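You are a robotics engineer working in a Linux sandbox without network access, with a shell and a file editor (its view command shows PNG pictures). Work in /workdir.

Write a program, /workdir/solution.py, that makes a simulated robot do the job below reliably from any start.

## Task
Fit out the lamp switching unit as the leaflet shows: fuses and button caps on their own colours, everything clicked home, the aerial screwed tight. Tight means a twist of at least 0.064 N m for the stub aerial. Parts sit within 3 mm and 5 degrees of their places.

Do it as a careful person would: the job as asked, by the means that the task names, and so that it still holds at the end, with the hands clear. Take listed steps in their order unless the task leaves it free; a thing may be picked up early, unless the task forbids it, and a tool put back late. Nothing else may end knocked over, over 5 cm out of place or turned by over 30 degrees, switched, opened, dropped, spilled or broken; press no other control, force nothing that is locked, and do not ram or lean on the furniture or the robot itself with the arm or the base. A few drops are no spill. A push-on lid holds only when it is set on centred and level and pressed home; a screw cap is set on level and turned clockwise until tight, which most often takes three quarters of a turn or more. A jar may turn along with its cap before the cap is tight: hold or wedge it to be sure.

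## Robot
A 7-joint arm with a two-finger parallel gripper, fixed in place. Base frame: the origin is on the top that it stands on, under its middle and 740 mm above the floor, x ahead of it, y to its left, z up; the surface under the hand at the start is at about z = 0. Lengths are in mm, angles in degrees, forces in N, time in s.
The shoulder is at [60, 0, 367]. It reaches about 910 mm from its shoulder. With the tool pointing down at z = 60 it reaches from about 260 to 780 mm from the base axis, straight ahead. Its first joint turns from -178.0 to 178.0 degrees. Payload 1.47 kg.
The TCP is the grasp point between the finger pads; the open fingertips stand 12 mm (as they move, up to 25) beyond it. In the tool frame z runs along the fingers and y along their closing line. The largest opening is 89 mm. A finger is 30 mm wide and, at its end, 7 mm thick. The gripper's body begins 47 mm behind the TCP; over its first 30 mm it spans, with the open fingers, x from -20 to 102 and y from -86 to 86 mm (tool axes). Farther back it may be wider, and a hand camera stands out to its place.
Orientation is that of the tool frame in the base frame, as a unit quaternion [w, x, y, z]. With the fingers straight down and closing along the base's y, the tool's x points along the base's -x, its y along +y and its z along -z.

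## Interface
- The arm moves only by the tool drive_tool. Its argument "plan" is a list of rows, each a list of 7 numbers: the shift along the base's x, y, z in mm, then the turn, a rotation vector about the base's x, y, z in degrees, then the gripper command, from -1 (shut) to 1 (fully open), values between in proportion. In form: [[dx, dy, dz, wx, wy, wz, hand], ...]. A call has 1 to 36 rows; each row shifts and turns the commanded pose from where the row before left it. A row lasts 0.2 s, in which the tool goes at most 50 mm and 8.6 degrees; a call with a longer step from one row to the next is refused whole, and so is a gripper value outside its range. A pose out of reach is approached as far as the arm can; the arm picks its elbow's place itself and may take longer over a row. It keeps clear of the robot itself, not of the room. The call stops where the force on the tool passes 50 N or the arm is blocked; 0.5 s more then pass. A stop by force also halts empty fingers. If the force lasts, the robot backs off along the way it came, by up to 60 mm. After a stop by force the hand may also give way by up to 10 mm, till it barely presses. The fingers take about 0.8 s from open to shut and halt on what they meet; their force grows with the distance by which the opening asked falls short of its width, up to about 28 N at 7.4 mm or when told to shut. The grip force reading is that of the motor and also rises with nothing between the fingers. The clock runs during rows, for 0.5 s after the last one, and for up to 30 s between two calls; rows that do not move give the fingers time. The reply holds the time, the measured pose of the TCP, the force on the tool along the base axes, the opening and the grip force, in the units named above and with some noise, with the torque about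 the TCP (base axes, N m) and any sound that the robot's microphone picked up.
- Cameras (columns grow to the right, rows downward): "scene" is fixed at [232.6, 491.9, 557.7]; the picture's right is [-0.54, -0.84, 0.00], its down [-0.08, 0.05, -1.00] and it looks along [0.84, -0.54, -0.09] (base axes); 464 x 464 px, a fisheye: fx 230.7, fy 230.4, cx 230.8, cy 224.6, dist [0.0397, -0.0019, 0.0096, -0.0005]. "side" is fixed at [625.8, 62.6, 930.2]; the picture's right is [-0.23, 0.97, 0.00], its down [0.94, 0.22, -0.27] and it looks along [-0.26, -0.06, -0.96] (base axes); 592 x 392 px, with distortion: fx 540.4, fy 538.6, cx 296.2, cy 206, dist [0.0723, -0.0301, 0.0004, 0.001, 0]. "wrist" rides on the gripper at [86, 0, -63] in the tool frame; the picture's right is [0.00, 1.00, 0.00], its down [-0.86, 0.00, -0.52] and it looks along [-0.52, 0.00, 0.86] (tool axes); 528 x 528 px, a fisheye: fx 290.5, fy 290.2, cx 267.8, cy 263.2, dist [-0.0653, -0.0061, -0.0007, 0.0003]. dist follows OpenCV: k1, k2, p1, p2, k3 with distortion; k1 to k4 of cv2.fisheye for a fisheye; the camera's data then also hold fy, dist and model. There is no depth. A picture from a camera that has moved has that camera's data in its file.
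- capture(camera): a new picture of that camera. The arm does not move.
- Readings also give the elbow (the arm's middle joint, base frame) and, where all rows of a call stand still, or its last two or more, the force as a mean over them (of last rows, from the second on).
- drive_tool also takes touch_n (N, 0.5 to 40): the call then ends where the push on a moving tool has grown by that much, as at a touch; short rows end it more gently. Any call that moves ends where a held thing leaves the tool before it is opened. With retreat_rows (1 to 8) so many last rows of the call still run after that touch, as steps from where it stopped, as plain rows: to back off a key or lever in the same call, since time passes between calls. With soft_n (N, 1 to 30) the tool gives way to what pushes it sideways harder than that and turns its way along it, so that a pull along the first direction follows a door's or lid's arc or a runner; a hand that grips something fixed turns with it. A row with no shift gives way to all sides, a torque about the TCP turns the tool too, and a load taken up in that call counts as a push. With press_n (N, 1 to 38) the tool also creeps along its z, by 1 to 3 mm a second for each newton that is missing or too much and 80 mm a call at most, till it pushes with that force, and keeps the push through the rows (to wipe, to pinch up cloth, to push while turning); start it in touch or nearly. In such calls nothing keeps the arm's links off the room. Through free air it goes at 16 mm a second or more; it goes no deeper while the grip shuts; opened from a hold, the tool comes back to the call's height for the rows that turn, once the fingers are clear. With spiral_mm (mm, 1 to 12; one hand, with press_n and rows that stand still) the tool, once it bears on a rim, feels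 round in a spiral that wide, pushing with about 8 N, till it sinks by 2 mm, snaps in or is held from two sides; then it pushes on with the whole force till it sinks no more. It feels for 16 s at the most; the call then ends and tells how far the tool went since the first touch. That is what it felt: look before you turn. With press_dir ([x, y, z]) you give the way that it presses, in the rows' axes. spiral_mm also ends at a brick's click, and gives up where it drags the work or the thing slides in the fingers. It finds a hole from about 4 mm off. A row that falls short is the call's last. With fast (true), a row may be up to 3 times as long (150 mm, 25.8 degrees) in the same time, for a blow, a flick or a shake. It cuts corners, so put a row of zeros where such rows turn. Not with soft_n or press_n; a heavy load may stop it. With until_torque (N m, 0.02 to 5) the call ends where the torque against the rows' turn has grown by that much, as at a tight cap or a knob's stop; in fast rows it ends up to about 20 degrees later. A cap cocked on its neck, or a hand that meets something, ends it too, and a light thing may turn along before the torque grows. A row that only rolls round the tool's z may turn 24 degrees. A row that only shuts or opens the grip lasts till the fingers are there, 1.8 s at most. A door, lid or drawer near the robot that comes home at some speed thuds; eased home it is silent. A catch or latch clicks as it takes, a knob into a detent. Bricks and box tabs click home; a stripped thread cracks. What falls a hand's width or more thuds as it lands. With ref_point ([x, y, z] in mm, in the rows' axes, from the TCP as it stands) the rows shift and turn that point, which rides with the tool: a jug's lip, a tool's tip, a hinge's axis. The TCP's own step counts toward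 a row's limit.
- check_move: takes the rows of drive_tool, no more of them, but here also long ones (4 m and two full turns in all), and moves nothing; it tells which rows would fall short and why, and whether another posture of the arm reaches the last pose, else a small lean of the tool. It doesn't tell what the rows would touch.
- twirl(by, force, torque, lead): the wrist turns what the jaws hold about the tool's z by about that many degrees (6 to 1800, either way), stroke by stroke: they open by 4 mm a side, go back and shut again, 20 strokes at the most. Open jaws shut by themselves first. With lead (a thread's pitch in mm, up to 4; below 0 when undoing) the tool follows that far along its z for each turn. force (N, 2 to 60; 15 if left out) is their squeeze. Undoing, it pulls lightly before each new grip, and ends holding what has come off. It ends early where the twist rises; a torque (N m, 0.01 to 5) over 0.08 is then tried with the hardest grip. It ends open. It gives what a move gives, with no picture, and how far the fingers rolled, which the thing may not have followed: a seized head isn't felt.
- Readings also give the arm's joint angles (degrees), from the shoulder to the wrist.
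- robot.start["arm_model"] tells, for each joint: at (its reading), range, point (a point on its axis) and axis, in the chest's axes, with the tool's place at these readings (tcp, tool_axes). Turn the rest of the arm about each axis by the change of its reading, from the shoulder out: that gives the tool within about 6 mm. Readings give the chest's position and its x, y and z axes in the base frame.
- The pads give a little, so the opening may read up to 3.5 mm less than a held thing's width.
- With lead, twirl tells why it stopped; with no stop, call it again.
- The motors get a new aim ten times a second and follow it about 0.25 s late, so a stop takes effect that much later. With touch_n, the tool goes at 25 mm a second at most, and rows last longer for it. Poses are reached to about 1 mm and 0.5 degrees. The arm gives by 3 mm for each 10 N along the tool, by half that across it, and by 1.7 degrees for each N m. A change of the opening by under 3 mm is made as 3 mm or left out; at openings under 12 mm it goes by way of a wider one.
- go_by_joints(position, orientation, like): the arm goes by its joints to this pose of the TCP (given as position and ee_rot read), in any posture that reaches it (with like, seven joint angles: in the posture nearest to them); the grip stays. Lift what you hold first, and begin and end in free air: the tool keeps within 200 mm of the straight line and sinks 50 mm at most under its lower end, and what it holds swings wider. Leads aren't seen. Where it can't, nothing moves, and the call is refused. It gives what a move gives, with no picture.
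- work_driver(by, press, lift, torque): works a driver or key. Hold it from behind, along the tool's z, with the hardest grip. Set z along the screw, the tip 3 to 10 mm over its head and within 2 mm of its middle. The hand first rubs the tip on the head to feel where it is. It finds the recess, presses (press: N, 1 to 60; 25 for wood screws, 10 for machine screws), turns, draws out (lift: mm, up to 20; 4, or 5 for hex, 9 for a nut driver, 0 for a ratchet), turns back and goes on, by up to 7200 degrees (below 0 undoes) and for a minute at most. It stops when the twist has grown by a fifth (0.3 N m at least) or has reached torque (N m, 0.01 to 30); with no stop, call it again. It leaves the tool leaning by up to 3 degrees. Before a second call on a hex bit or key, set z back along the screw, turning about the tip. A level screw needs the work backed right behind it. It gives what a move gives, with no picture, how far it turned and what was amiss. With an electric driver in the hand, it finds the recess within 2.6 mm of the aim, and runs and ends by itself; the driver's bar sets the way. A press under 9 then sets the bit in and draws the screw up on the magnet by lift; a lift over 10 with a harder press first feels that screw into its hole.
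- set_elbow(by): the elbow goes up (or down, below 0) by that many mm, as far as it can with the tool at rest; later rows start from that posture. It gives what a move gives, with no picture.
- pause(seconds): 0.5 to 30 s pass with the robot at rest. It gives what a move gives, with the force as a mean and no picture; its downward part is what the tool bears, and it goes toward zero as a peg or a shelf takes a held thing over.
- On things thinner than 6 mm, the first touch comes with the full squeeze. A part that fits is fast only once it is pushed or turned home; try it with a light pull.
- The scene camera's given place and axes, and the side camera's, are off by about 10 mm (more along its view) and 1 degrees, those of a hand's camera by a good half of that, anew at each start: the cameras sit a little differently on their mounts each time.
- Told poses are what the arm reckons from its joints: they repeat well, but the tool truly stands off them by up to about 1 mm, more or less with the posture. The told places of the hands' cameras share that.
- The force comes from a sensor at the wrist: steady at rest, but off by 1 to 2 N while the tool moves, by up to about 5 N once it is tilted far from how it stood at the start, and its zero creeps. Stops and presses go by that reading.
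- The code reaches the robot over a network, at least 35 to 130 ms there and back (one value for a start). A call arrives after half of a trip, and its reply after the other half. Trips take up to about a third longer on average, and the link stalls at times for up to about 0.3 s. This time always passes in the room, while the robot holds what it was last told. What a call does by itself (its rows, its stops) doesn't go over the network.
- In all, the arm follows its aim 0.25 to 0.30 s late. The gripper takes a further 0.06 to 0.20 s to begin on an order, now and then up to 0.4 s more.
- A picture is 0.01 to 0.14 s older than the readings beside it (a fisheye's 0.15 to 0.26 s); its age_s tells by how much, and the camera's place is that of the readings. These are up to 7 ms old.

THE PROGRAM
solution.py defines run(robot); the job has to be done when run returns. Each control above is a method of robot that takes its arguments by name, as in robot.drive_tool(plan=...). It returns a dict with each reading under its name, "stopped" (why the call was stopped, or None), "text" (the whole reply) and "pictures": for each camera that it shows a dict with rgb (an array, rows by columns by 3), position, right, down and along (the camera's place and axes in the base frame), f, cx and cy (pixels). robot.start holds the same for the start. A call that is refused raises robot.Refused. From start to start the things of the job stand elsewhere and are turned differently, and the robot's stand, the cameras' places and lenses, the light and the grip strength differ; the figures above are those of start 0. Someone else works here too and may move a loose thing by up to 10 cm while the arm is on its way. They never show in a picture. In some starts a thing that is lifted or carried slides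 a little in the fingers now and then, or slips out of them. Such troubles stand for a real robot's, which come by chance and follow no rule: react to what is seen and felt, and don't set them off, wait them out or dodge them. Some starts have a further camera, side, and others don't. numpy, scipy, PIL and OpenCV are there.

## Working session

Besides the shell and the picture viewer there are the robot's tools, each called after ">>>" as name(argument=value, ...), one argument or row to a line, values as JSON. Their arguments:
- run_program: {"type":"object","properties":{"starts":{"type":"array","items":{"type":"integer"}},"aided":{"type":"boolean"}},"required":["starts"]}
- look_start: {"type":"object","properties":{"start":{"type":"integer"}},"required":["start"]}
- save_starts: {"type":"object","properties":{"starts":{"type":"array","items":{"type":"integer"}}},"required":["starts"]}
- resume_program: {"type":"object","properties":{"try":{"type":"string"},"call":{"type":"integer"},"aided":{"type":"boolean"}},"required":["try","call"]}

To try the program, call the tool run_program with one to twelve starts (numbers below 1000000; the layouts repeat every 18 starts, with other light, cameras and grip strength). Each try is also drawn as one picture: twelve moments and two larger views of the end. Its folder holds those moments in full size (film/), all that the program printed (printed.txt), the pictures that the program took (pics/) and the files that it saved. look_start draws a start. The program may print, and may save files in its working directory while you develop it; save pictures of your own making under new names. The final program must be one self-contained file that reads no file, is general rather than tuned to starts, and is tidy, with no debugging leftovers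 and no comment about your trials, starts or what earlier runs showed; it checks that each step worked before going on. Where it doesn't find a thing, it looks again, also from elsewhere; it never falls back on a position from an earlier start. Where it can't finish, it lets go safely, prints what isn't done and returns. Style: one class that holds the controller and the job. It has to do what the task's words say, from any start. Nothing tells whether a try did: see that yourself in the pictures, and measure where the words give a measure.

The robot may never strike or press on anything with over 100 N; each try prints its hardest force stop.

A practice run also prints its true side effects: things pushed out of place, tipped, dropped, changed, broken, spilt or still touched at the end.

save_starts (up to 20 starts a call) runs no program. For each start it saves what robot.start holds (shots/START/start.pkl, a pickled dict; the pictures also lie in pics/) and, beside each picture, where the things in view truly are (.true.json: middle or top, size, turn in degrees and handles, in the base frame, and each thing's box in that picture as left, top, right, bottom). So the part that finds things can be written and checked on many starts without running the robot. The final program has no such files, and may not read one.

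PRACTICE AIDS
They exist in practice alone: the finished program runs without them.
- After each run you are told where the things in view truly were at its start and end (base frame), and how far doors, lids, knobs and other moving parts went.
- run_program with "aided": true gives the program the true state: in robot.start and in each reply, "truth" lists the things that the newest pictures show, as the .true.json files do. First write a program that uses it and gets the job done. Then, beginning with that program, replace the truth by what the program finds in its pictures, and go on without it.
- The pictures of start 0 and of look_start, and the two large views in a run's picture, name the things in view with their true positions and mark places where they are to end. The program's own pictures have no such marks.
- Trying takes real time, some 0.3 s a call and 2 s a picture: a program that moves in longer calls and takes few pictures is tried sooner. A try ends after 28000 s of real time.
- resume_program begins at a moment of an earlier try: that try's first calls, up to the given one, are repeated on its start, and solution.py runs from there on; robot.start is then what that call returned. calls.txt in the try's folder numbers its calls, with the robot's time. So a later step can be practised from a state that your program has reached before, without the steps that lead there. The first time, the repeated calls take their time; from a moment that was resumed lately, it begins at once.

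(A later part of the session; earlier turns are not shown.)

```bash
cd /workdir; cat src/c_edges.py src/d_find.py
```

```text
# ---------------------------------------------------------------- the fisheye on the wrist

def camera_pose(picture):
    axes = np.array([picture['right'], picture['down'], picture['along']], float).T
    return pose(Rotation.from_matrix(axes).as_matrix(), picture['position'])


def make_view(picture, tool, gap, mount):
    """A picture with its lens, the pose of the hand and the corrected pose of the camera."""
    angles = np.linspace(0, 1.3, 600)
    told = camera_pose(picture)
    return Record(raw=np.asarray(picture['rgb'], np.uint8), told=told, camera=told @ mount,
                  focal=np.array([picture['f'], picture['fy']]), angles=angles,
                  centre=np.array([picture['cx'], picture['cy']]),
                  lens=np.append(np.asarray(picture['dist'])[::-1], 1),
                  hand=Record(form=hand_shape(round(gap, 1)), frame=tool), load=[])


def bent(view, angles):
    return angles * np.polyval(view.lens, angles * angles)


def project(view, points):
    local = (points - view.camera[:3, 3]) @ view.camera[:3, :3]
    radius = np.hypot(local[..., 0], local[..., 1]) + 1e-9
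    angles = np.minimum(np.arctan2(radius, local[..., 2]), view.angles[-1])
    return local[..., :2] * (bent(view, angles) / radius)[..., None] * view.focal + view.centre


def rays_through(view, pixels):
    flat = (pixels - view.centre) / view.focal
    angles = np.interp(length(flat), bent(view, view.angles), view.angles)[..., None]
    local = np.concatenate([unit_length(flat) * np.sin(angles), np.cos(angles)], -1)
    return local @ view.camera[:3, :3].T


def on_plane(view, pixels, height):
    rays, eye = rays_through(view, pixels), view.camera[:3, 3]
    return eye + rays * (height - eye[2]) / np.minimum(rays[..., 2:], -1e-3)


def in_frame(view, pixels, border=0):
    size = np.array(view.rgb.shape[1::-1])
    return (((pixels >= border) & (pixels <= size - 1 - border)).all(-1)
            & (length(pixels - view.centre) < 0.52 * size[0] - border))


# ---------------------------------------------------------------- fitting outlines

def outline(view, thing, scene):
    """Points on a thing's visible edges, their normals in the picture and their contrast."""
    form, frame, eye = thing.form, thing.frame, view.camera[:3, 3]
    starts, ends, left, right, owner = form.edges
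    front = form.normals @ carry(inverse(frame), eye) > form.levels
    shade = 0.5 + 0.5 * (form.normals @ frame[2, :3]).clip(0)
    crease = front[left] & front[right] & (abs(shade[left] - shade[right]) > 0.3)
    chosen = np.flatnonzero(((front[left] != front[right]) | crease)
                            & (form.materials[owner] != OTHER))
    starts, ends = carry(frame, starts), carry(frame, ends)
    spans = length(project(view, starts[chosen]) - project(view, ends[chosen]))
    counts = np.clip(np.round(spans / 2.5), 1, 30).astype(int)
    edge, spans = np.repeat(chosen, counts), np.repeat(spans, counts)
    share = np.concatenate([(np.arange(n) + 0.5) / n for n in counts])
    runs, crease, own = (ends - starts)[edge], crease[edge], form.materials[owner[edge]]
    inner, outer = np.where(front[left], [left, right], [right, left])[:, edge]
    points = starts[edge] + share[:, None] * runs
    sights, ranges, pixels = unit_length(points - eye), length(points - eye), project(view, points)

    outward = unit_length(np.cross(sights, runs))
    widths = [((points - carry(frame, form.centres[face])) * outward).sum(1)
              / ranges * view.focal[0] for face in (inner, outer)]
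    outward *= np.sign(widths[0])[:, None]
    probes = np.vstack([sights + outward * step / view.focal[0] for step in (-2, -0.3, 0.3, 2.2)])
    met, seen = (column.reshape(4, -1) for column in cast(scene, eye, probes))
    contrast = (PALETTE[seen[2]] * np.where(crease, shade[outer], 0.8)[:, None]
                - PALETTE[own] * shade[inner, None]) @ (np.eye(3) - 0.2)
    good = ((seen[0] == own) & (seen[1] == own) & (seen[2] == seen[3]) & (seen[2] != OTHER)
            & (met[1:3].min(0) > ranges - 4) & (length(contrast) > 18)
            & ((seen[2] == own) == crease) & (~crease | (np.abs(widths).min(0) > 1.5))
            & ((spans < 12) | (abs(share - 0.5) < 0.5 - 2 / spans.clip(1)))
            & (spans > 0.5) & in_frame(view, pixels, 6))
    normals = unit_length(project(view, points + 1e-3 * runs) - pixels)[:, ::-1] * [1, -1]
    normals *= np.sign((normals * (project(view, points + outward / 10) - pixels)).sum(1))[:, None]
    return Record(points=points[good], pixels=pixels[good], normals=normals[good],
                  contrast=unit_length(contrast[good]), owner=owner[edge][good])


def edge_offsets(view, line, reach):
    """How far, in pixels, the picture's edges lie outside an outline, and how plain they are."""
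    steps = np.arange(-reach - 4, reach + 4.01, 0.25)
    places = line.pixels[:, None] + steps[:, None] * line.normals[:, None]
    along = line.normals[:, None, ::-1] * [1, -1]
    profile = np.mean([cv2.remap(view.rgb, (places + side * along).astype(np.float32), None,
                                 cv2.INTER_LINEAR) for side in (-1, 0, 1)], 0) / 255
    rise = ((profile[:, 8:] - profile[:, :-8]) @ (np.eye(3) - 0.2) * line.contrast[:, None]).sum(2)
    liking = np.exp(-0.5 * (steps[4:-4] / (1.2 * reach)) ** 2) * (abs(steps[4:-4]) <= reach)
    best, rows = (rise * liking).argmax(1) + 4, np.arange(len(rise))
    light = profile[rows[:, None], best[:, None] + np.arange(-9, 10)] ** 2.2
    inner, outer = light[:, :2].mean(1), light[:, -2:].mean(1)
    mixed = ((light.mean(1) - inner) * (outer - inner)).sum(1) / (length(outer - inner) ** 2 + 1e-9)
    fine = (0.5 - mixed) * 19 / 4
    plain = np.clip(rise[rows, best - 4] / 0.08, 0, 1) * (abs(fine) < 1.3)
    return steps[best] + fine.clip(-2, 2), plain


def edge_terms(view, thing, scene, reach):
    """An outline with its offsets and their change, per mm, as its points move in the room."""
    line = outline(view, thing, scene)
    line.offsets, line.weights = (edge_offsets(view, line, reach) if len(line.points)
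                                  else np.zeros((2, 0)))
    line.slopes = np.stack([((project(view, line.points + 0.01 * axis) - line.pixels)
                             * line.normals).sum(1) / 0.01 for axis in np.eye(3)], 1)
    return line


def levers(line, frame):
    """Change of the offsets with a shift and turn of the outline along a frame's own axes."""
    turns = np.radians(np.cross(line.points - frame[:3, 3], line.slopes))
    return np.hstack([line.slopes @ frame[:3, :3], turns @ frame[:3, :3]])


def joined(lines):
    return (np.concatenate([line.offsets for line in lines]),
            np.concatenate([line.weights for line in lines]))


def robust_step(slopes, offsets, weights, drift, spread, reach):
    """The step that best meets the offsets, stray ones aside, and the spread of the unknowns."""
    step = np.zeros(len(spread))
    for _ in range(8):
        misses = (offsets - slopes @ step) / max(0.3, reach / 5)
        trust = weights / (1 + misses ** 2) / (0.6 * max(1, reach / 3)) ** 2
        normal = slopes.T @ (slopes * trust[:, None]) + np.diag(1 / np.square(spread))
        step = np.linalg.solve(normal, slopes.T @ (trust * offsets) - drift / np.square(spread))
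    return step


def refine(views, thing, others, spread, reaches, axes=np.eye(3)):
    """Fit a thing's frame to its outlines; gives the share of them that the pictures bear out.

    spread limits the three shifts and three turns along the given axes, about the thing's middle.
    """
    drift, support = np.zeros(6), 0.0
    for reach in reaches:
        lines = [edge_terms(view, thing, [thing, view.hand] + view.load + others, reach)
                 for view in views]
        offsets, weights = joined(lines)
        if len(offsets) < 8:
            return 0.0
        pivot = pose(axes, middle_of(thing))
        slopes = np.vstack([levers(line, pivot) for line in lines])
        step = robust_step(slopes, offsets, weights, drift, spread, reach)
        thing.frame, drift = pivot @ twist(step) @ inverse(pivot) @ thing.frame, drift + step
        support = np.mean(weights * (abs(offsets - slopes @ step) < 1))
    return support


def middle_of(thing):
    corners = thing.form.corners
    return carry(thing.frame, (corners.min(0) + corners.max(0)) / 2)


def calibrate(views, unit, mount):
    """Fit the camera's mount together with the unit, allowing for the arm's small errors."""
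    spread = np.concatenate([[6, 6, 6, 0.7, 0.7, 0.7], [20, 20, 0.5, 0.1, 0.1, 10]]
                            + [[0.4, 0.4, 0.4, 0.06, 0.06, 0.06]] * len(views))
    drift = np.zeros(len(spread))
    for reach in (24, 24, 18, 12, 8, 5, 3, 2, 2):
        lines = [edge_terms(view, unit, [unit, view.hand], reach) for view in views]
        slopes = []
        for index, (view, line) in enumerate(zip(views, lines)):
            rows = np.zeros((len(line.points), len(views) + 2, 6))
            rows[:, 0], rows[:, 1] = -levers(line, view.camera), levers(line, unit.frame)
            rows[:, index + 2] = levers(line, view.hand.frame)
            slopes.append(rows.reshape(-1, len(spread)))
        slopes, (offsets, weights) = np.vstack(slopes), joined(lines)
        step = robust_step(slopes, offsets, weights, drift, spread, reach)
        mount, unit.frame = mount @ twist(step[:6]), unit.frame @ twist(step[6:12])
        drift[:12] += step[:12]
        for view in views:
            view.camera = view.told @ mount
    if np.mean(weights * (abs(offsets - slopes @ step) < 1)) < 0.5:
        raise RuntimeError('the views of the unit do not agree')
    return mount


# ---------------------------------------------------------------- finding things by colour

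AKIN = dict.fromkeys(('yellow', 'brass', 'orange'), ('yellow', 'brass', 'orange'))
RESTS = dict(fuse=[spin(X, 90), spin(Y, 90), spin(X, 180), np.eye(3)],
             cap=[np.eye(3), spin(X, 90), spin(X, 180)],
             relay=[spin(X, 90), np.eye(3), spin(Y, 90), spin(X, 180)],
             radio=[np.eye(3), spin(X, 180), spin(Y, 75), spin(Y, -75)],
             aerial=[spin(X, 94), np.eye(3)], rack=[np.eye(3)])


def chroma_of(rgb):
    total = rgb.sum(-1) + 15
    return ((rgb[..., 0] - rgb[..., 1]) / total,
            (rgb[..., 2] - (rgb[..., 0] + rgb[..., 1]) / 2) / total, total)


def colour_balance(pictures):
    """Gains that give the bench top, the commonest bluish colour in view, its usual hue."""
    rgb = np.vstack([cv2.blur(np.asarray(p, np.float32), (3, 3))[::3, ::3].reshape(-1, 3)
                     for p in pictures])
    chroma, usual = np.stack(chroma_of(rgb)[:2], 1), chroma_of(PALETTE[TABLE])[:2]
    cells, index, counts = np.unique(np.round(chroma / 0.015), axis=0, return_inverse=True,
                                     return_counts=True)
    peak = np.argmax(counts * np.exp(-0.5 * (length(cells * 0.015 - usual) / 0.05) ** 2))
    near = length(chroma - chroma[index.ravel() == peak].mean(0)) < 0.025
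    gains = PALETTE[TABLE] / np.median(rgb[near], 0)
    return (gains / gains.mean()).astype(np.float32)


def hue_misses(rgb):
    """How far colours lie from each material's stretch of chroma, in squared scatters."""
    (red, blue, _), misses = chroma_of(rgb), []
    for _, (a, b), (c, d), scatter, _ in LOOKS.values():
        share = np.clip(((red - a) * (c - a) + (blue - b) * (d - b))
                        / ((c - a) ** 2 + (d - b) ** 2), 0, 1)
        misses.append(((red - a - share * (c - a)) ** 2 + (blue - b - share * (d - b)) ** 2)
                      / scatter ** 2)
    return np.array(misses)


def read_colours(view, balance):
    """Balance a view and work out how well each pixel suits each material.

    Where red alone or blue alone is overexposed, it may in truth be stronger than it shows.
    """
    view.rgb = view.raw * balance
    smooth = cv2.GaussianBlur(view.rgb, (0, 0), 0.7)
    misses, total = hue_misses(smooth), chroma_of(smooth)[2]
    bright = cv2.dilate(view.raw, np.ones((3, 3))) > 242
    burnt = bright & ~bright[..., ::-1]
    where = burnt.any(-1)
    for excess in np.geomspace(0.1, 1, 7):
        gain = 1 + excess * burnt[where] * (1 - smooth[where][:, ::-1] / 270)
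        misses[:, where] = np.minimum(misses[:, where], hue_misses(smooth[where] * gain))
    bench = total[misses[TABLE] < 2]
    level = float(np.median(bench)) if len(bench) > 3000 else 343.0
    view.rgb *= 343 / level
    light = np.log(total / level)
    view.suits = np.array([np.exp(-0.5 * (miss + ((light - light.clip(*look[4])) / 0.2) ** 2))
                           for miss, look in zip(misses, LOOKS.values())], np.float16)
    view.floor = view.suits[TABLE]


def forget(view, hiding):
    """Start explaining a view afresh, knowing only what hides the bench."""
    grid = np.dstack(np.indices(view.floor.shape)[::-1])
    view.rays = rays_through(view, grid[::2, ::2].reshape(-1, 2) + 0.5).astype(np.float32)
    view.open = in_frame(view, grid, 2)
    view.open[int(view.centre[1] + 0.53 * view.focal[1]):] = False
    view.ground = view.floor.copy()
    explain(view, [view.hand, Record(form=STAND, frame=np.eye(4))] + hiding)


def explain(view, things):
    """Take the pixels that known things account for out of the search for new ones."""
    seen = cast(things, view.camera[:3, 3], view.rays)[1].reshape(view.open[::2, ::2].shape)
    for material in set(np.unique(seen)) - {TABLE}:
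        covered = cv2.resize(cv2.dilate((seen == material).astype(np.uint8), np.ones((3, 3))),
                             view.open.shape[::-1], interpolation=cv2.INTER_NEAREST) > 0
        if material in (FINGER, OTHER):
            view.open &= ~covered
        else:
            view.ground[covered] = np.maximum(view.ground[covered], view.suits[material][covered])


def pixels_of(view, points):
    """Row and column of the pixels that show the points, and whether the view is open there."""
    pixels = project(view, points)
    columns, rows = np.moveaxis(np.round(pixels).astype(int), -1, 0)
    where = rows.clip(0, view.open.shape[0] - 1), columns.clip(0, view.open.shape[1] - 1)
    return where, view.open[where] & in_frame(view, pixels)


def apparent(view, form, frames, keep):
    """Some surface samples of a shape at each frame, and how many pixels each one covers."""
    points, axes = carry(frames, form.points[keep]), frames[:, :3, :3]
    sights = (view.camera[:3, 3] - points) @ axes
    sizes = (form.outward[keep] * sights).sum(-1).clip(0) / length(sights) ** 3 * form.areas[keep]
    if hasattr(form, 'unhidden'):
        sizes *= form.unhidden[(sights.mean(1) @ SIGHTS.T).argmax(1)][:, keep]
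    return points, sizes * view.focal.prod()


def likeness(views, form, frames, thinning=1):
    """For each frame: the pixels' net vote for the shape lying so, their count, the share seen."""
    keep = np.flatnonzero(form.materials[form.owner] != OTHER)[::thinning]
    votes, count, whole = np.zeros((3, len(frames)))
    for view in views:
        points, sizes = apparent(view, form, frames, keep)
        where, shown = pixels_of(view, points)
        odds = (view.suits[(form.materials[form.owner[keep]],) + where]
                - np.maximum(view.ground[where], 0.25))
        votes += thinning * (sizes * shown * odds).sum(1)
        count += thinning * (sizes * shown).sum(1)
        whole += thinning * sizes.sum(1)
    return votes, count + 1e-6, count / (whole + 1e-6)


def agreement(views, thing):
    votes, count, _ = likeness(views, thing.form, thing.frame[None], 2)
    return votes[0] / count[0]


def is_plain(part, least):
    """Whether a part's colours and outlines, taken together, bear out where it is thought to be."""
    return part.match + part.support > least and min(part.match, part.support) > 0.1


def climb(score, frame, pivot, spread, rounds=4, axes=np.eye(3)):
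    """Improve a frame by trying ever smaller shifts and turns along the given axes."""
    random = np.random.default_rng(0)
    for scale in 0.55 ** np.arange(rounds):
        steps = random.normal(size=(50, 6)) * spread * scale
        steps[0] = 0
        about = pose(axes, carry(frame, pivot))
        moves = np.tile(np.eye(4), (len(steps), 1, 1))
        moves[:, :3, :3], moves[:, :3, 3] = spin(steps[:, 3:]), steps[:, :3]
        frames = about @ moves @ inverse(about) @ frame
        scores = score(frames)
        frame = frames[scores.argmax()]
    return scores.max(), frame


def broad(mask, cells):
    """The parts of a mask that are at least so many cells wide."""
    return cv2.morphologyEx(mask.astype(np.uint8), cv2.MORPH_OPEN, np.ones((cells, cells)))


def blobs(view, colour, least, most):
    """Pixels at the middles of unexplained patches of a colour, within a range of sizes in mm2."""
    mask = (view.suits[MATERIALS.index(colour)] - view.ground > 0.35) & view.open
    _, _, stats, middles = cv2.connectedComponentsWithStats(mask.astype(np.uint8))
    places, eye = on_plane(view, middles[1:], 5), view.camera[:3, 3]
    areas = stats[1:, 4] * length(places - eye) ** 2 / view.focal.prod()
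    return middles[1:][(areas > least) & (areas < most) & (stats[1:, 4] > 7)
                       & (length(places - eye) < 800) & (length(places) < 1000)]


def surround(views, place, radius):
    """The share of a ring round a place that is bench top or otherwise accounted for."""
    ring = place + radius * toward(np.arange(0, 360, 10)[:, None])
    looks = [(view,) + pixels_of(view, ring) for view in views]
    return 1 - (sum(((view.ground[where] < 0.25) & shown).sum() for view, where, shown in looks)
                / max(12, sum(shown.sum() for _, _, shown in looks)))


def views_of(views, place, most=3):
    showing = [view for view in views if pixels_of(view, place)[1]]
    return sorted(showing, key=lambda view: length(view.camera[:3, 3] - place))[:most]


def resting(form, axes):
    """The frame of a shape that lies turned so on the bench top, its origin over zero."""
    return pose(axes, -Z * (form.corners @ axes[2]).min())


def hearts_of(view, form, colour, frames):
    """For a shape at each frame, the middle of what a view shows of its colour."""
    own = np.flatnonzero(form.materials[form.owner] == MATERIALS.index(colour))
    points, sizes = apparent(view, form, frames, own)
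    return np.average(points, 1, np.repeat(sizes[..., None] + 1e-6, 3, 2))


def adjust(part, views, spread, rounds):
    """A reading of a part in some views, moved about till their pixels suit it best."""
    votes, frame = climb(lambda frames: likeness(views, part.form, frames, 2)[0], part.frame,
                         part.form.points.mean(0), spread, rounds)
    return Record(**dict(vars(part), frame=frame, views=views, votes=votes))


def lay(views, pixel, kind, colour, supports, spread):
    """The ways for a part to lie so that its colour shows at a pixel of the first view.

    There is one for each side that it may rest on, the likeliest first.
    """
    def best_on(axes, support):
        frames = pose(place=on_plane(views[0], pixel, support)) @ yaws @ resting(form, axes)
        hearts = hearts_of(views[0], form, colour, frames)
        frames[:, :3, 3] += on_plane(views[0], pixel, hearts[:, 2:]) - hearts
        first = frames[likeness(views, form, frames, 2)[0].argmax()]
        return adjust(Record(kind=kind, colour=colour, form=form, frame=first), views, spread,
                      3 if spread[0] < 3 and max(spread) < 8 else 5)

    form, yaws = part_shape(kind, colour), pose_stack(spin(Z * np.arange(0, 360, 15)[:, None]))
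    found = [max((best_on(axes, support) for support in supports), key=attrgetter('votes'))
             for axes in RESTS[kind]]
    for part in found[1:]:
        part.votes -= 0.08 * abs(part.votes)
    return sorted(found, key=lambda part: -part.votes)


def pose_stack(axes):
    frames = np.tile(np.eye(4), (len(axes), 1, 1))
    frames[:, :3, :3] = axes
    return frames


def find_parts(views, kinds, supports, wanted, expected):
    """Parts in unexplained patches; where readings compete for a patch, the best one gets it."""
    guesses = [adjust(part, views, (2.5, 2.5, 0, 0, 0, 5), 3) for part in expected]
    for kind, colour in kinds:
        sizes, radius = ((500, 6000), 90) if kind == 'rack' else ((20, 1800), 42)
        slide = dict(rack=12, radio=5).get(kind, 2.5)
        seeds = [(view, pixel, on_plane(view, pixel, 7)) for view in views
                 for pixel in blobs(view, colour, *sizes)]
        done = []
        for view, pixel, place in sorted(seeds, key=lambda s: length(s[0].camera[:3, 3] - s[2])):
            if any(length(place - other) < 18 for other in done) or not wanted(place):
                continue
            showing = [view] + [other for other in views_of(views, place) if other is not view][:2]
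            if surround(showing, place, radius) > 0.6:
                done.append(place)
                guesses += lay(showing, pixel, kind, colour, supports(place),
                               (slide, slide, 0, 0, 0, 7))[:1]
    found = []
    for guess in sorted(guesses, key=lambda guess: -guess.votes):
        votes, count, _ = likeness(guess.views, guess.form, guess.frame[None])
        guess.match = votes[0] / count[0]
        if guess.match > 0.15 and votes[0] > max(10, 0.5 * guess.votes):
            found.append(guess)
            for view in views:
                explain(view, [guess])
    return found


def find_unit(views, form):
    """The frame at which the unit best suits the large green patches, and how well."""
    yaws = pose_stack(spin(Z * np.arange(0, 360, 12)[:, None]))
    shifts = [(x, y, 0) for x in range(-60, 61, 20) for y in range(-60, 61, 20)]
    places = [on_plane(view, pixel, BOARD) for view in views
              for pixel in blobs(view, 'green', 4000, 50000)]
    best, done = (0.0, None), []
    for place in places:
        if any(length(place - other) < 50 for other in done):
            continue
        done.append(place)
        showing = views_of(views, place)
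        frames = np.vstack([pose(place=place * [1, 1, 0] + shift) @ yaws for shift in shifts])
        for first in frames[np.argsort(-likeness(showing, form, frames, 13)[0])[:3]]:
            for axes in (np.eye(3), spin(Z, 180)):
                _, frame = climb(lambda tried: likeness(showing, form, tried, 3)[0],
                                 first @ pose(axes), 0 * Z, [8, 8, 0, 0, 0, 4])
                votes, count, seen = likeness(showing, form, frame[None])
                match = votes[0] / count[0] * min(1, seen[0] / 0.5)
                best = max(best, (match, frame), key=itemgetter(0))
    return best


def on_leaflet(places):
    """Points of the leaflet's face, from how far across it and up from its foot they lie."""
    return LEAFLET_FOOT + np.array(list(places), float) @ [X, LEAFLET_SLOPE]


def in_front(view, frames):
    """Whether the camera is on the printed side of the leaflet at each frame."""
    sights = view.camera[:3, 3] - carry(frames, LEAFLET_FOOT[None])[:, 0]
    return (sights * (frames[:, :3, :3] @ np.cross(X, LEAFLET_SLOPE))).sum(1) > 20


def find_leaflet(views, wanted=lambda frame: True):
    """The frame at which the leaflet's white margin and green drawings show best, and how well."""
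    margin = [(x, 0) for x in np.linspace(-195, 195, 14)]
    margin += [(x, up) for x in (-210, 210) for up in np.linspace(10, 250, 9)]
    sides = np.repeat(np.eye(3), [14, 9, 9], 0)
    probes = [on_leaflet(margin + step * sides @ [(0, 1), (1, 0), (-1, 0)]) for step in (16, -16)]
    probes.append(on_leaflet((x + aside, up) for x, up in DRAWINGS for aside in (-20, 0, 20)))
    tints = [[cv2.blur(view.suits[MATERIALS.index(material)].astype(np.float32), (size, size))
              for material, size in (('grey', 3), ('green', 7))] for view in views]

    def score(frames):
        edges = ink = 0
        for view, (white, green) in zip(views, tints):
            (inner, shown), (outer, also), (drawn, too) = (
                pixels_of(view, carry(frames, points)) for points in probes)
            paper = np.maximum(white[inner], green[inner])
            votes = paper * (0.3 + view.floor[outer]) - view.floor[inner] - 0.3
            edges = edges + (votes * shown * also) @ sides * in_front(view, frames)[:, None]
            ink = ink + ((green[drawn].clip(0, 0.4) - 0.1) * too).sum(1) * in_front(view, frames)
        return np.minimum(edges.sum(1) + 2 * edges.min(1) + 5 * ink, 15 * ink)

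    frames = []
    for view in views:
        bench = broad(view.floor > 0.3, 5)
        for contour in cv2.findContours(bench, cv2.RETR_LIST, cv2.CHAIN_APPROX_NONE)[0]:
            if len(contour) > 150:
                rim = on_plane(view, contour[::5, 0].astype(float), 0)
                for place, run in zip(rim, np.roll(rim, 4, 0) - np.roll(rim, -4, 0)):
                    frames += [pose(spin(Z, bearing(side * run)), place) @ pose(place=-LEAFLET_FOOT)
                               for side in (-1, 1) if 200 < length(place) < 1100]
    frames = np.array(list(filter(wanted, frames)))
    if not len(frames):
        return 0.0, None
    return max((climb(score, first, LEAFLET_FOOT, [12, 12, 0, 0, 0, 3], 5)
                for first in frames[np.argsort(-score(frames))[:8]]), key=itemgetter(0))


def leaflet_misfit(view, frame):
    """How many points show bench where the leaflet should be, or paper just off its foot."""
    face = on_leaflet(itertools.product(range(-190, 191, 20), (22, 45, 70)))
    before = [(x, -ahead, 0) for x in range(-190, 191, 20) for ahead in (115, 135)]
    beside = on_leaflet(itertools.product((-270, -250, -230, 230, 250, 270), (10, 20, 30)))
    misfit = 0
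    for points, material in ((face, 'table'), (before, 'white'), (beside, 'white')):
        points = carry(frame, points)
        where, shown = pixels_of(view, points)
        shown &= length(points - view.camera[:3, 3]) < 550
        misfit += (shown & (view.suits[MATERIALS.index(material)][where] > 0.5)).sum()
    return misfit * in_front(view, frame[None])[0]


def refit_leaflet(views, leaflet):
    face = Record(form=LEAFLET_FACE, frame=leaflet.frame)
    refine(views, face, [], [10, 10, 0.01, 0.01, 0.01, 3], (10, 6, 3))
    leaflet.frame = face.frame


def showing(view, part, others):
    """The share of a part's unhidden surface that has its own colour in a view."""
    form, eye = part.form, view.camera[:3, 3]
    sights = carry(part.frame, form.points) - eye
    sizes = -(form.outward @ part.frame[:3, :3].T * unit_length(sights)).sum(1) * form.areas
    unhidden = cast([part, view.hand] + others, eye, unit_length(sights))[0] > length(sights) - 0.1
    sizes = sizes.clip(0) * unhidden
    suits = view.suits[(form.materials[form.owner],) + pixels_of(view, eye + sights)[0]]
    return sizes @ suits / (sizes.sum() + 1)


def standing_height(view, seat, home, unit):
    """How far above its home a part shows in its socket, or None if it isn't there."""
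    fit, best = FITS[seat.kind], (0.15, None)
    for rise in np.arange(0, fit.mouth - fit.home + 1, 2):
        part = Record(form=seat.form, frame=shifted(home, rise * Z))
        support = refine([view], part, [unit], [0.15, 0.15, 2, 0.5, 0.5, 0.3], (3, 2, 2))
        score, height = support * showing(view, part, [unit]), float((part.frame - home)[2, 3])
        if score > best[0] and height > -3:
            best = score, height
    return best[1]
```

```bash
cd /workdir; sed -n 1,520p src/f_job.py
```

```text
# ---------------------------------------------------------------- the robot at work

class Fitter:
    """Drives the arm, keeps track of the bench and fits the parts in the leaflet's order.

    A step that doesn't work out raises RuntimeError; the part is then begun afresh.
    """

    SEEDS = np.array([(-swivel, 25, swivel, 120, roll, bend, 0) for swivel, roll, bend in (
        (0, 0, 45), (0, 0, -45), (0, 90, 60), (0, -90, 60), (0, 160, 60), (0, -160, 60),
        (0, 80, -50), (0, -80, -50), (25, 0, 45), (-25, 0, 45), (50, 0, 45), (-50, 0, 45))], float)
    FEELING = ((0, 0), (1.5, 0), (-1.5, 0), (0, 1.4), (0, -1.4), (3, 0), (-3, 0))
    PATIENCE = 5400
    CELLS = np.dstack(np.meshgrid(np.arange(-600, 1001, 10.0), np.arange(-1000, 1001, 10.0),
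                                  indexing='ij') + (np.zeros((161, 201)),))

    def __init__(self, robot):
        self.robot = robot
        model = robot.start['arm_model']
        chest = pose(np.array(robot.start['chest axes']).T, robot.start['chest position'])
        self.rest = np.array(model['at'])
        self.limits = np.array(model['range'], float).T
        self.pivots = carry(chest, model['point'])
        self.axes = unit_length(np.array(model['axis']) @ chest[:3, :3].T)
        self.tool_at_rest = chest @ pose(Rotation.from_matrix(
            np.array(model['tool_axes']).T).as_matrix(), model['tcp'])

        self.troubles = RuntimeError, ValueError, robot.Refused
        self.mount, self.balance = np.eye(4), None
        self.unit = Record(form=unit_shape(), frame=None)
        self.leaflet = self.wall = self.held = None
        self.loose, self.seats, self.printed = [], [], ()
        self.bench, self.bare, self.known, self.seen = np.zeros((4,) + self.CELLS.shape[:2], bool)
        self.to_clutter = self.to_wall = np.full(self.bare.shape, 1e3)
        self.hope, self.astray = np.zeros(self.bare.shape), False
        self.floor, self.wary, self.bold, self.slack = 270, False, False, 12
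        self.opening = robot.start['finger_gap']
        self.snaps, self.zero = 0, np.zeros(3)
        self.heed(robot.start)
        self.lens_place = inverse(self.tool) @ camera_pose(robot.start['pictures']['wrist'])

    # ------------------------------------------------------------ commands and readings

    def heed(self, reply):
        w, x, y, z = reply['ee_rot']
        self.tool = pose(Rotation.from_quat([x, y, z, w]).as_matrix(), reply['position'])
        self.joints = np.array(reply['joint angles'])
        self.gap, self.clock = reply['finger_gap'], reply['time_s']
        self.force = np.array(reply['wrist_force'])
        self.snaps += any(line.startswith('heard') and ('snap' in line or 'click' in line)
                          for line in reply['text'].splitlines())
        if self.held and self.gap < self.held.width - 4:
            self.held = None
            self.lose(self.tool[:3, 3])
            raise RuntimeError('it slipped out of the fingers')
        return reply

    def nudge(self, shift, turn=(0, 0, 0), step=40, rests=2, **guard):
        """Shift and turn the tool, in rows of a given length; tells why it stopped short."""
        rows = int(np.clip(np.ceil(max(length(shift) / step, length(turn) / 8)), 1, 36 - rests))
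        hand = [float(np.clip(2 * self.opening / 89 - 1, -1, 1))]
        plan = [(np.append(shift, turn) / rows).tolist() + hand] * rows + [[0] * 6 + hand] * rests
        return self.heed(self.robot.drive_tool(plan=plan, **guard))['stopped']

    def move(self, target, **manner):
        return self.nudge((target - self.tool)[:3, 3], turn_between(self.tool, target), **manner)

    def creep(self, target):
        """Go to a pose through space that ought to be free, ready to stop at a touch."""
        if self.move(target, touch_n=8) or length((target - self.tool)[:3, 3]) > 3:
            raise RuntimeError('the hand was held up on its way')

    def settle(self, target):
        for _ in range(3):
            shift, turn = (target - self.tool)[:3, 3], turn_between(self.tool, target)
            if abs(shift).max() < 0.2 and abs(turn).max() < 0.3:
                break
            self.nudge(0.8 * shift, 0.8 * turn)

    def set_hand(self, opening):
        if abs(opening - self.opening) > 1:
            self.opening = opening
            self.nudge(0 * Z, rests=2)

    def rise(self):
        """Lift the hand, and what it holds, clear of all that lies on the bench."""
        short = self.floor + 8 - carry(self.tool, self.outline_of_hand())[:, 2].min()
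        if short > 3:
            ways = [short * Z, short * Z - self.tool[:3, 2] * short]
            self.nudge(max(ways, key=lambda way: min(
                15, self.room(carry(shifted(self.tool, way), self.outline_of_hand())).min())))

    # ------------------------------------------------------------ the arm's kinematics

    def chain(self, joints):
        """Tool poses, joint axes and joint places for rows of joint angles."""
        frame = np.tile(np.eye(4), (len(joints), 1, 1))
        step, axes, places = frame.copy(), [], []
        for axis, pivot, angles in zip(self.axes, self.pivots, np.radians(joints - self.rest).T):
            cross = np.cross(np.eye(3), axis)
            step[:, :3, :3] = (np.eye(3) + np.sin(angles)[:, None, None] * cross
                               + (1 - np.cos(angles))[:, None, None] * (cross @ cross))
            step[:, :3, 3] = pivot - step[:, :3, :3] @ pivot
            frame = frame @ step
            axes.append(frame[:, :3, :3] @ axis)
            places.append(frame[:, :3, :3] @ pivot + frame[:, :3, 3])
        return frame @ self.tool_at_rest, np.stack(axes, 1), np.stack(places, 1)

    def solve(self, targets, seeds, rounds):
        """Joint angles for tool poses, the elbow kept as in the seeds, and which ones will do."""
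        joints = np.array(seeds, float)
        for remaining in range(rounds, -1, -1):
            tools, axes, places = self.chain(joints)
            turns = Rotation.from_matrix(targets[:, :3, :3] @ tools[:, :3, :3].swapaxes(1, 2))
            errors = np.c_[(targets - tools)[:, :3, 3] / 200, turns.as_rotvec()]
            if remaining == 0:
                break
            slopes = np.concatenate(
                [np.cross(axes, tools[:, None, :3, 3] - places) / 200, axes], 2)
            hold = np.diag([0, 0, 0.02 if remaining > 4 else 0.001, 0, 0, 0, 0])
            pull = np.radians(seeds - joints) @ hold * (remaining > 4)
            steps = np.degrees(np.linalg.solve(
                slopes @ slopes.swapaxes(1, 2) + hold + np.eye(7) * 1e-3,
                slopes @ errors[..., None] + pull[..., None])[..., 0])
            joints += steps / np.maximum(1, abs(steps).max(1) / 25)[:, None]
            joints[:, 4::2] = (joints[:, 4::2] + 180) % 360 - 180
            joints[:, 3] = np.maximum(joints[:, 3], 33)
        inside = ((joints > self.limits[0] + 5) & (joints < self.limits[1] - 5)).all(1)
        inside &= (joints[:, 1] > -35) & (abs(joints[:, 2]) < 70)
        return joints, inside & (length(errors) < 0.004) & (self.arm_room(joints) > 8)

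    def strain(self, joints):
        """How awkward postures are: twisted, near a joint's limit or with the wrist straight."""
        slack = np.minimum(joints - self.limits[0], self.limits[1] - joints)
        return (abs(joints[:, 2]) / 40 + abs(joints[:, 4]) / 150 + (55 - joints[:, 3]).clip(0) / 12
                + (-22 - joints[:, 1]).clip(0) / 5 + (22 - slack).clip(0).sum(1) / 14
                + (1 - abs(joints[:, 5]) / 15).clip(0))

    def reachable(self, ways):
        """Those of the ways that the arm can follow, each with its best first posture."""
        firsts, lasts = (np.repeat([way.path[end] for way in ways], len(self.SEEDS), 0)
                         for end in (0, -1))
        seeds = np.tile(self.SEEDS, (len(ways), 1))
        seeds[:, 0] += bearing((firsts[:, :3, 3] - 200 * firsts[:, :3, 2] - self.pivots[0]).T)
        starts, good = self.solve(firsts, seeds, 28)
        ends, also = self.solve(lasts, starts, 10)
        costs = ((self.strain(starts) + self.strain(ends)) / 2 + abs(ends - starts).max(1) / 60
                 + abs(starts - self.joints).max(1) / 200)
        costs[~(good & also) | (abs(ends - starts).max(1) > 45)] = np.inf
        for way, cost, postures in zip(ways, costs.reshape(len(ways), -1),
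                                       starts.reshape(len(ways), -1, 7)):
            way.posture, way.total = postures[cost.argmin()], way.cost + cost.min()
        return [way for way in ways if way.total < np.inf]

    # ------------------------------------------------------------ keeping clear

    def cell_of(self, points):
        index = np.round((points[..., :2] - self.CELLS[0, 0, :2]) / 10).astype(int)
        return tuple(np.moveaxis(index.clip(0, np.array(self.bare.shape) - 1), -1, 0))

    def room(self, points):
        """Distance of points from the tall things: stand, leaflet, wall and other gear."""
        cell, heights = self.cell_of(points), points[..., 2]
        room = np.minimum(distance(STAND, points), self.to_wall[cell] - 50 * (heights > 130))
        room = np.minimum(room, np.maximum(self.to_clutter[cell], heights - 115))
        if self.leaflet:
            room = np.minimum(room, distance(LEAFLET, carry(inverse(self.leaflet.frame), points)))
        return room

    def arm_room(self, joints):
        """Least clearance of the arm's links from the room, and of the hand from the arm."""
        tools, axes, places = self.chain(joints)
        elbow, wrist, flange = places[:, 3], places[:, 4], places[:, 6]
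        shoulder, head = places[:, 1], flange - 97 * axes[:, 6]
        upper = [shoulder + share * (places[:, 2] - shoulder) for share in (0.3, 0.65, 1)]
        fore = [wrist - back * axes[:, 4] for back in (300, 220, 140, 70)]
        balls = np.stack([elbow] + fore + [wrist, head, (head + flange) / 2, flange], 1)
        radii = np.array([70, 55, 50, 50, 60, 72, 52, 48, 46])
        room = (np.minimum(self.room(balls), balls[..., 2] - 25) - radii).min(1)
        hand = carry(tools, hand_points(40)[1][::5])
        for ball, radius in [(b, 65) for b in upper] + [(b, 50) for b in fore[:3]]:
            room = np.minimum(room, length(hand - ball[:, None]).min(1) - radius)
        return room

    def outline_of_hand(self):
        fingers, body = hand_points(round(self.gap))
        held = [carry(self.held.hold, self.held.form.corners)] if self.held else []
        return np.vstack([fingers[::12], body[::3], fingertip_corners(round(self.gap))] + held)

    def leeway(self, way, things):
        """The least room to spare round the hand along a way."""
        room = np.inf
        for gap in way.gaps:
            for points, margin in zip(hand_points(round(gap)), (0.6, 5)):
                points = carry(np.array(way.path), points).reshape(-1, 3)
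                room = min(room, (self.room(points[::2]).min() - 3) / 6,
                           points[:, 2].min() - 6 if margin > 1 else np.inf)
                low = points[points[:, 2] < 85]
                for thing in things:
                    local, corners = carry(inverse(thing.frame), low), thing.form.corners
                    near = ((local > corners.min(0) - 9) & (local < corners.max(0) + 9)).all(1)
                    if near.any():
                        room = min(room, distance(thing.form, local[near]).min() - margin)
                    if room < 0:
                        return room
        return room

    def feasible(self, ways, things):
        """Those of the ways that are clear of the things and within reach, the best first."""
        def clear():
            for way in sorted(ways, key=lambda way: way.cost):
                room = self.leeway(way, things)
                if room >= 0:
                    way.cost += max(0, 2 - room)
                    yield way

        candidates, waiting, allowance = clear(), [], 3
        while batch := list(itertools.islice(candidates, 14)):
            waiting = sorted(waiting + self.reachable(batch), key=lambda way: way.total)
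            allowance += 0.5
            while waiting and waiting[0].total < batch[-1].cost + allowance:
                yield waiting.pop(0)
        yield from waiting

    def clearances(self, joints):
        """Per posture: the hand's room from tall things and over low ones, and the arm's room."""
        points = carry(self.chain(joints)[0], self.outline_of_hand())
        return np.c_[self.room(points).min(1), points[..., 2].min(1) - self.floor + 10,
                     self.arm_room(joints)]

    def leg_room(self, start, end):
        """The least clearances on a straight move in joint angles, but for those near its ends."""
        joints = np.linspace(start, end, int(abs(end - start).max() / 3) + 3)
        room = self.clearances(joints)
        gain = 0.3 * np.linspace(0, abs(end - start).max(), len(joints))[:, None] - 3
        return np.where(room < np.minimum(room[0] + gain, room[-1] + gain[::-1]), room, 99).min(0)

    def waypoints(self, start, goal):
        """Roomy postures near the straight move to a goal, with the hand raised or drawn in."""
        random, count = np.random.default_rng(0), 450
        shares = random.integers(0, 3, (count, 3))[:, [0, 1, 0, 1, 2, 2, 2]] / 2
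        bases = start + (goal - start) * shares
        changes = random.uniform(0.1, 1, (count, 1)) * random.normal(
            [0, -25, 0, 8, 0, 0, 0], [20, 18, 0, 25, 15, 20, 0], (count, 7))
        changes[:, 5] -= 0.6 * (changes[:, 1] + changes[:, 3]) * np.cos(np.radians(bases[:, 4]))
        joints = np.clip(bases + changes, self.limits[0] + 10, self.limits[1] - 10)
        return joints[(joints[:, 1] > -30) & (joints[:, 3] > 40)
                      & (self.chain(joints)[0][:, 2, 3] < 470)
                      & (self.clearances(joints).min(1) > 20)]

    def routes(self, goal):
        """Lists of postures that lead to the goal by clear straight moves in joint angles.

        Routes by up to two waypoints are tried, the shortest first; each try makes its like dearer.
        """
        @lru_cache(maxsize=None)
        def room(first, second):
            return self.leg_room(stops[first], stops[second])

        stops = [self.joints, goal]
        if (room(0, 1) >= [45, 20, 20]).all():
            yield self.hops(*stops)
        stops = np.vstack([stops, self.waypoints(*stops)])
        spans = length((stops[:, None] - stops) * [1, 1, 1, 0.7, 0.4, 0.4, 0.1])
        tolls = 6 * np.exp(-(spans / 18) ** 2) + np.diag(np.full(len(stops), np.inf))
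        spans += 8 * (spans > 0)
        for wanted, tries in (([45, 20, 20], 50), ([20, 20, 20], 200), ([10, 16, 8], 150)):
            costs = spans[0][:, None] + spans + spans[1]
            for _ in range(tries):
                a, b = np.unravel_index(costs.argmin(), costs.shape)
                if (room(0, a) < wanted).any():
                    costs += tolls[a][:, None]
                elif (room(b, 1) < wanted).any():
                    costs += tolls[b]
                else:
                    costs += np.outer(tolls[a].clip(0, 6), tolls[b].clip(0, 6)) / 2
                    costs[a, b] = np.inf
                    if (room(a, b) >= wanted).all():
                        yield [hop for i, j in ((0, a), (a, b), (b, 1)) if i != j
                               for hop in self.hops(stops[i], stops[j])]

    def hops(self, start, end):
        """Split a move by joints into short pieces in which the tool sinks but little."""
        places = self.chain(np.linspace(start, end, 9))[0][:, :3, 3]
        if (min(places[0, 2], places[-1, 2]) - places[:, 2].min() < 30
                and abs(end - start)[:6].max() < 45 and length(places[-1] - places[0]) < 320):
            return [end]
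        return self.hops(start, (start + end) / 2) + self.hops((start + end) / 2, end)

    def hop(self, joints, frame=None, halvings=2):
        """Go by the joints to a posture, in halves if need be; tells whether the arm got there."""
        frame = self.chain(joints[None])[0][0] if frame is None else frame
        x, y, z, w = Rotation.from_matrix(frame[:3, :3]).as_quat().tolist()
        try:
            reply = self.robot.go_by_joints(position=frame[:3, 3].tolist(),
                                            orientation=[w, x, y, z], like=joints.tolist())
        except self.robot.Refused:
            return (halvings > 0 and self.hop((self.joints + joints) / 2, None, halvings - 1)
                    and self.hop(joints, frame, halvings - 1))
        if self.heed(reply)['stopped']:
            raise RuntimeError('the arm was stopped on its way')
        return (abs(self.joints - joints) < [45, 10, 45, 10, 45, 10, 45]).all()

    def is_near(self, way):
        return (length((way.path[0] - self.tool)[:3, 3]) < 35
                and abs(way.posture - self.joints).max() < 25)

    def travel(self, way):
        """Bring the tool to the first pose of a way; tells whether there was a route."""
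        if self.is_near(way):
            self.creep(way.path[0])
            return True
        self.rise()
        return any(all(map(self.hop, route[:-1])) and self.hop(route[-1], way.path[0])
                   for route in itertools.islice(self.routes(way.posture), 5))

    def begin(self, ways):
        """Go, with the hand set for it, to the start of the first way that the arm can get to."""
        for way in itertools.islice(ways, 7):
            if not self.held:
                self.rise()
                self.set_hand(way.gaps[0])
            if self.travel(way):
                return way
        raise RuntimeError('the arm has no clear way to it')

    # ------------------------------------------------------------ looking

    def photograph(self):
        """A view from the hand; it also serves to notice that the leaflet has been moved."""
        picture = self.robot.capture(camera='wrist')['pictures']['wrist']
        view = make_view(picture, self.tool, self.gap, self.mount)
        view.load = self.in_hand()
        if self.balance is not None:
            read_colours(view, self.balance)
            forget(view, view.load)
            if self.wary and leaflet_misfit(view, self.leaflet.frame) > self.slack:
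                self.wary, self.slack = False, self.slack + 6
                raise RuntimeError('the leaflet has been moved')
            explain(view, [self.leaflet] * self.wary)
        return view

    def look_at(self, place, reach, turn=0):
        """A view of a place, if there is one to be had; turn asks for it from another side."""
        ways = []
        for swing, tilt, far in itertools.product(
                range(-180, 180, 30), (20, 0, 35, 50, 65, -20), (1, 1.3, 1.7, 2.2)):
            tool = pose(facing(bearing(place) + turn + swing, tilt))
            camera = tool @ self.lens_place
            tool[:3, 3] = place - camera[:3, 2] * reach * far - camera[:3, 3]
            sight = place - camera[:3, 2] * np.linspace(25, reach * far, 12)[:, None]
            hand = carry(tool, self.outline_of_hand())
            if self.room(sight).min() > 3 and hand[:, 2].min() > self.floor + 8:
                cost = (abs(swing) / 50 + abs(tilt - 15) / 30 + 4 * (far - 1)
                        + max(0, 60 - self.room(hand).min()) / 25)
                ways.append(Record(path=[tool], gaps=[self.gap], cost=cost))
        if any(map(self.travel, itertools.islice(self.feasible(ways, []), 4))):
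            return self.photograph()
        return None

    def in_hand(self):
        return [Record(form=self.held.form, frame=self.tool @ self.held.hold)] if self.held else []

    def survey(self):
        """Look over the bench from above until the unit and the leaflet are found."""
        self.floor, self.wary = 270, False
        views = [self.photograph()]
        side = 1 if self.joints[6] > 0 else -1
        for azimuths in ((-75, -40, -5, 30, 65), (-57, -22, 12, 47), (-110, 95)):
            for azimuth in azimuths:
                tool = pose(facing(azimuth + side * 155, 0), 400 * toward(azimuth) + 325 * Z)
                ways = [Record(path=[tool], gaps=[self.gap], cost=0)]
                if any(map(self.travel, self.feasible(ways, []))):
                    views.append(self.photograph())
            self.balance = colour_balance([view.raw for view in views])
            for view in views:
                read_colours(view, self.balance)
                forget(view, view.load)
            (match, unit), (votes, leaflet) = find_unit(views, self.unit.form), find_leaflet(views)
            if match > 0.22 and votes > 40:
                self.unit.frame, self.leaflet = unit, Record(form=LEAFLET, frame=leaflet)
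                refit_leaflet(views, self.leaflet)
                self.floor, self.wary = 130, True
                return views
        raise RuntimeError('the unit or its leaflet is not to be seen')

    def study(self):
        """Read the unit's colours, true the camera on it and note what lies about."""
        views = self.survey()
        self.wall = inverse(self.leaflet.frame)
        for view in views:
            explain(view, [self.leaflet, self.unit])
        self.chart(views)
        place = self.unit.frame[:3, 3] + BOARD * Z
        close = [view for turn in (150, 75, 0, -90) if (view := self.look_at(place, 270, turn))]
        if len(close) < 2 or min(agreement([view], self.unit) for view in close) < 0.1:
            raise RuntimeError('the unit does not show well')

        def votes(*printed):
            return likeness(close, unit_shape(*printed), self.unit.frame[None])[0][0]

        pads = max(itertools.permutations(FUSE_COLOURS), key=votes)
        discs = max(itertools.permutations(CAP_COLOURS), key=lambda order: votes(pads, order))
        self.printed = pads, discs
        self.seats = seats_of(pads, discs)
        self.dress_unit()
        self.mount = calibrate(close + views_of(views, place), self.unit, self.mount)
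        for view in views + close:
            view.camera = view.told @ self.mount
            forget(view, [])
        refit_leaflet(views + close, self.leaflet)
        for view in views + close:
            explain(view, [self.leaflet])
        self.bare, self.known, self.seen = np.zeros((3,) + self.bare.shape, bool)
        self.hope_for(place, 280, 1)
        self.take_stock(views + close)
        for part in self.loose:
            part.views = []

    # ------------------------------------------------------------ keeping track of the unit

    def unit_without(self, left_out):
        """The unit with the parts that stand in its seats, but for one."""
        fitted = tuple((seat.kind, seat.colour, tuple(seat.place + round(seat.rise) * Z))
                       for seat in self.seats if seat.rise is not None and seat is not left_out)
        return Record(form=unit_shape(*self.printed, fitted), frame=self.unit.frame)

    def dress_unit(self):
        self.unit.form = self.unit_without(None).form
        self.floor = max(52, self.unit.form.corners[:, 2].max() + 10)

    def home_of(self, seat):
        return self.unit.frame @ pose(place=seat.place)

    def off_unit(self, places):
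        return (abs(carry(inverse(self.unit.frame), places)[..., :2]) - [124, 82]).max(-1)

    def level_at(self, place):
        """The height of the surface at a place: the unit's board or the bench top."""
        return self.unit.frame[2, 3] + BOARD if self.off_unit(place) < -4 else 0.0

    def sees_unit(self, views, about=BOARD * Z):
        """Whether views show the unit near where it was; its frame is then trued about a point."""
        for spread, reaches in (([3, 3, 0.7, 0.15, 0.15, 1], (6, 3, 2, 2)),
                                ([8, 8, 0.5, 0.15, 0.15, 3], (16, 10, 6, 3, 2, 2))):
            trial = Record(form=self.unit.form, frame=self.unit.frame)
            support = refine(views, trial, [], spread, reaches)
            if support > 0.48 and agreement(views[-1:], trial) > 0.1:
                self.unit.frame = pose(spin(Z, bearing(trial.frame[:3, 0])),
                                       carry(trial.frame, about)) @ pose(place=np.negative(about))
                return True
        return False

    def follow_unit(self):
        """Look at the unit afresh, as it may have been moved; tells whether it was found."""
        for turn, reach in ((0, 290), (70, 360), (-70, 360), (150, 420)):
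            view = self.look_at(self.unit.frame[:3, 3], reach, turn)
            if view and self.sees_unit([view]):
                return True
            match, frame = find_unit([view], self.unit.form) if view else (0, None)
            if match > 0.2:
                self.unit.frame = frame
                if self.sees_unit([view]):
                    return True
        return False

    def take_bearings(self):
        """Make sure of the unit, and survey the bench again if it or the leaflet is lost."""
        if not (self.wary and self.follow_unit()):
            self.survey()
            self.dress_unit()
            if not self.follow_unit():
                raise RuntimeError('the unit is not to be seen')

    def gauge(self, seat, view=None):
        """See how far a part stands above its home, and that it is there at all."""
        def height(view):
            return standing_height(view, seat, self.home_of(seat), self.unit_without(seat))

        place, rise = self.home_of(seat)[:3, 3], height(view or self.line_up(Record(path=[]), seat))
        if rise is None and (view := self.look_at(place, 190, bearing(self.tool[:3, 1])
                                                  - bearing(place))):
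            rise = height(view) if self.sees_unit([view], seat.place) else None
        seat.rise = rise
        self.dress_unit()
        if rise is None:
            seat.fast = False
            self.lose(place)
            raise RuntimeError('it is not in its socket')

    # ------------------------------------------------------------ keeping track of the bench

    def chart(self, views):
        """Map the free bench top, the other gear on it and where it ends at the wall."""
        def away_from(mask):
            return 10 * cv2.distanceTransform(np.uint8(~mask), cv2.DIST_L2, 5).clip(0, 100) - 5

        for view in views:
            where, shown = pixels_of(view, self.CELLS)
            ranges = length(self.CELLS - view.camera[:3, 3])
            shown &= ranges < 2.4 * view.camera[2, 3]
            self.bare |= shown & (view.floor[where] > 0.4)
            self.known |= shown & (view.ground[where] > 0.3)
            self.seen |= shown
            self.hope *= 1 - 0.75 * (shown & (ranges < 400))
        self.known |= self.off_unit(self.CELLS) < 20
        _, labels, stats, _ = cv2.connectedComponentsWithStats(broad(self.bare, 3))
        top = np.isin(labels, 1 + np.flatnonzero(stats[1:, 4] > 0.1 * stats[1:, 4].max()))
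        hull = cv2.convexHull(cv2.findNonZero(top.astype(np.uint8)))
        self.bench = cv2.fillConvexPoly(np.zeros(top.shape, np.uint8), hull, 1) > 0
        along, behind, _ = np.moveaxis(carry(self.wall, self.CELLS), -1, 0)
        wall = (~self.bench & (behind > 0) & self.seen) | (behind > 150 + 0.3 * abs(along))
        self.to_wall = away_from(wall & (length(self.CELLS) > 510))
        gear = broad(self.bench & self.seen & ~self.known, 7) > 0
        self.to_clutter = away_from(gear | (~self.bench & (away_from(gear) < 120)))

    def take_stock(self, views, wanted=None, expected=()):
        """Note the loose parts that some views show: off the unit, or at the wanted places."""
```

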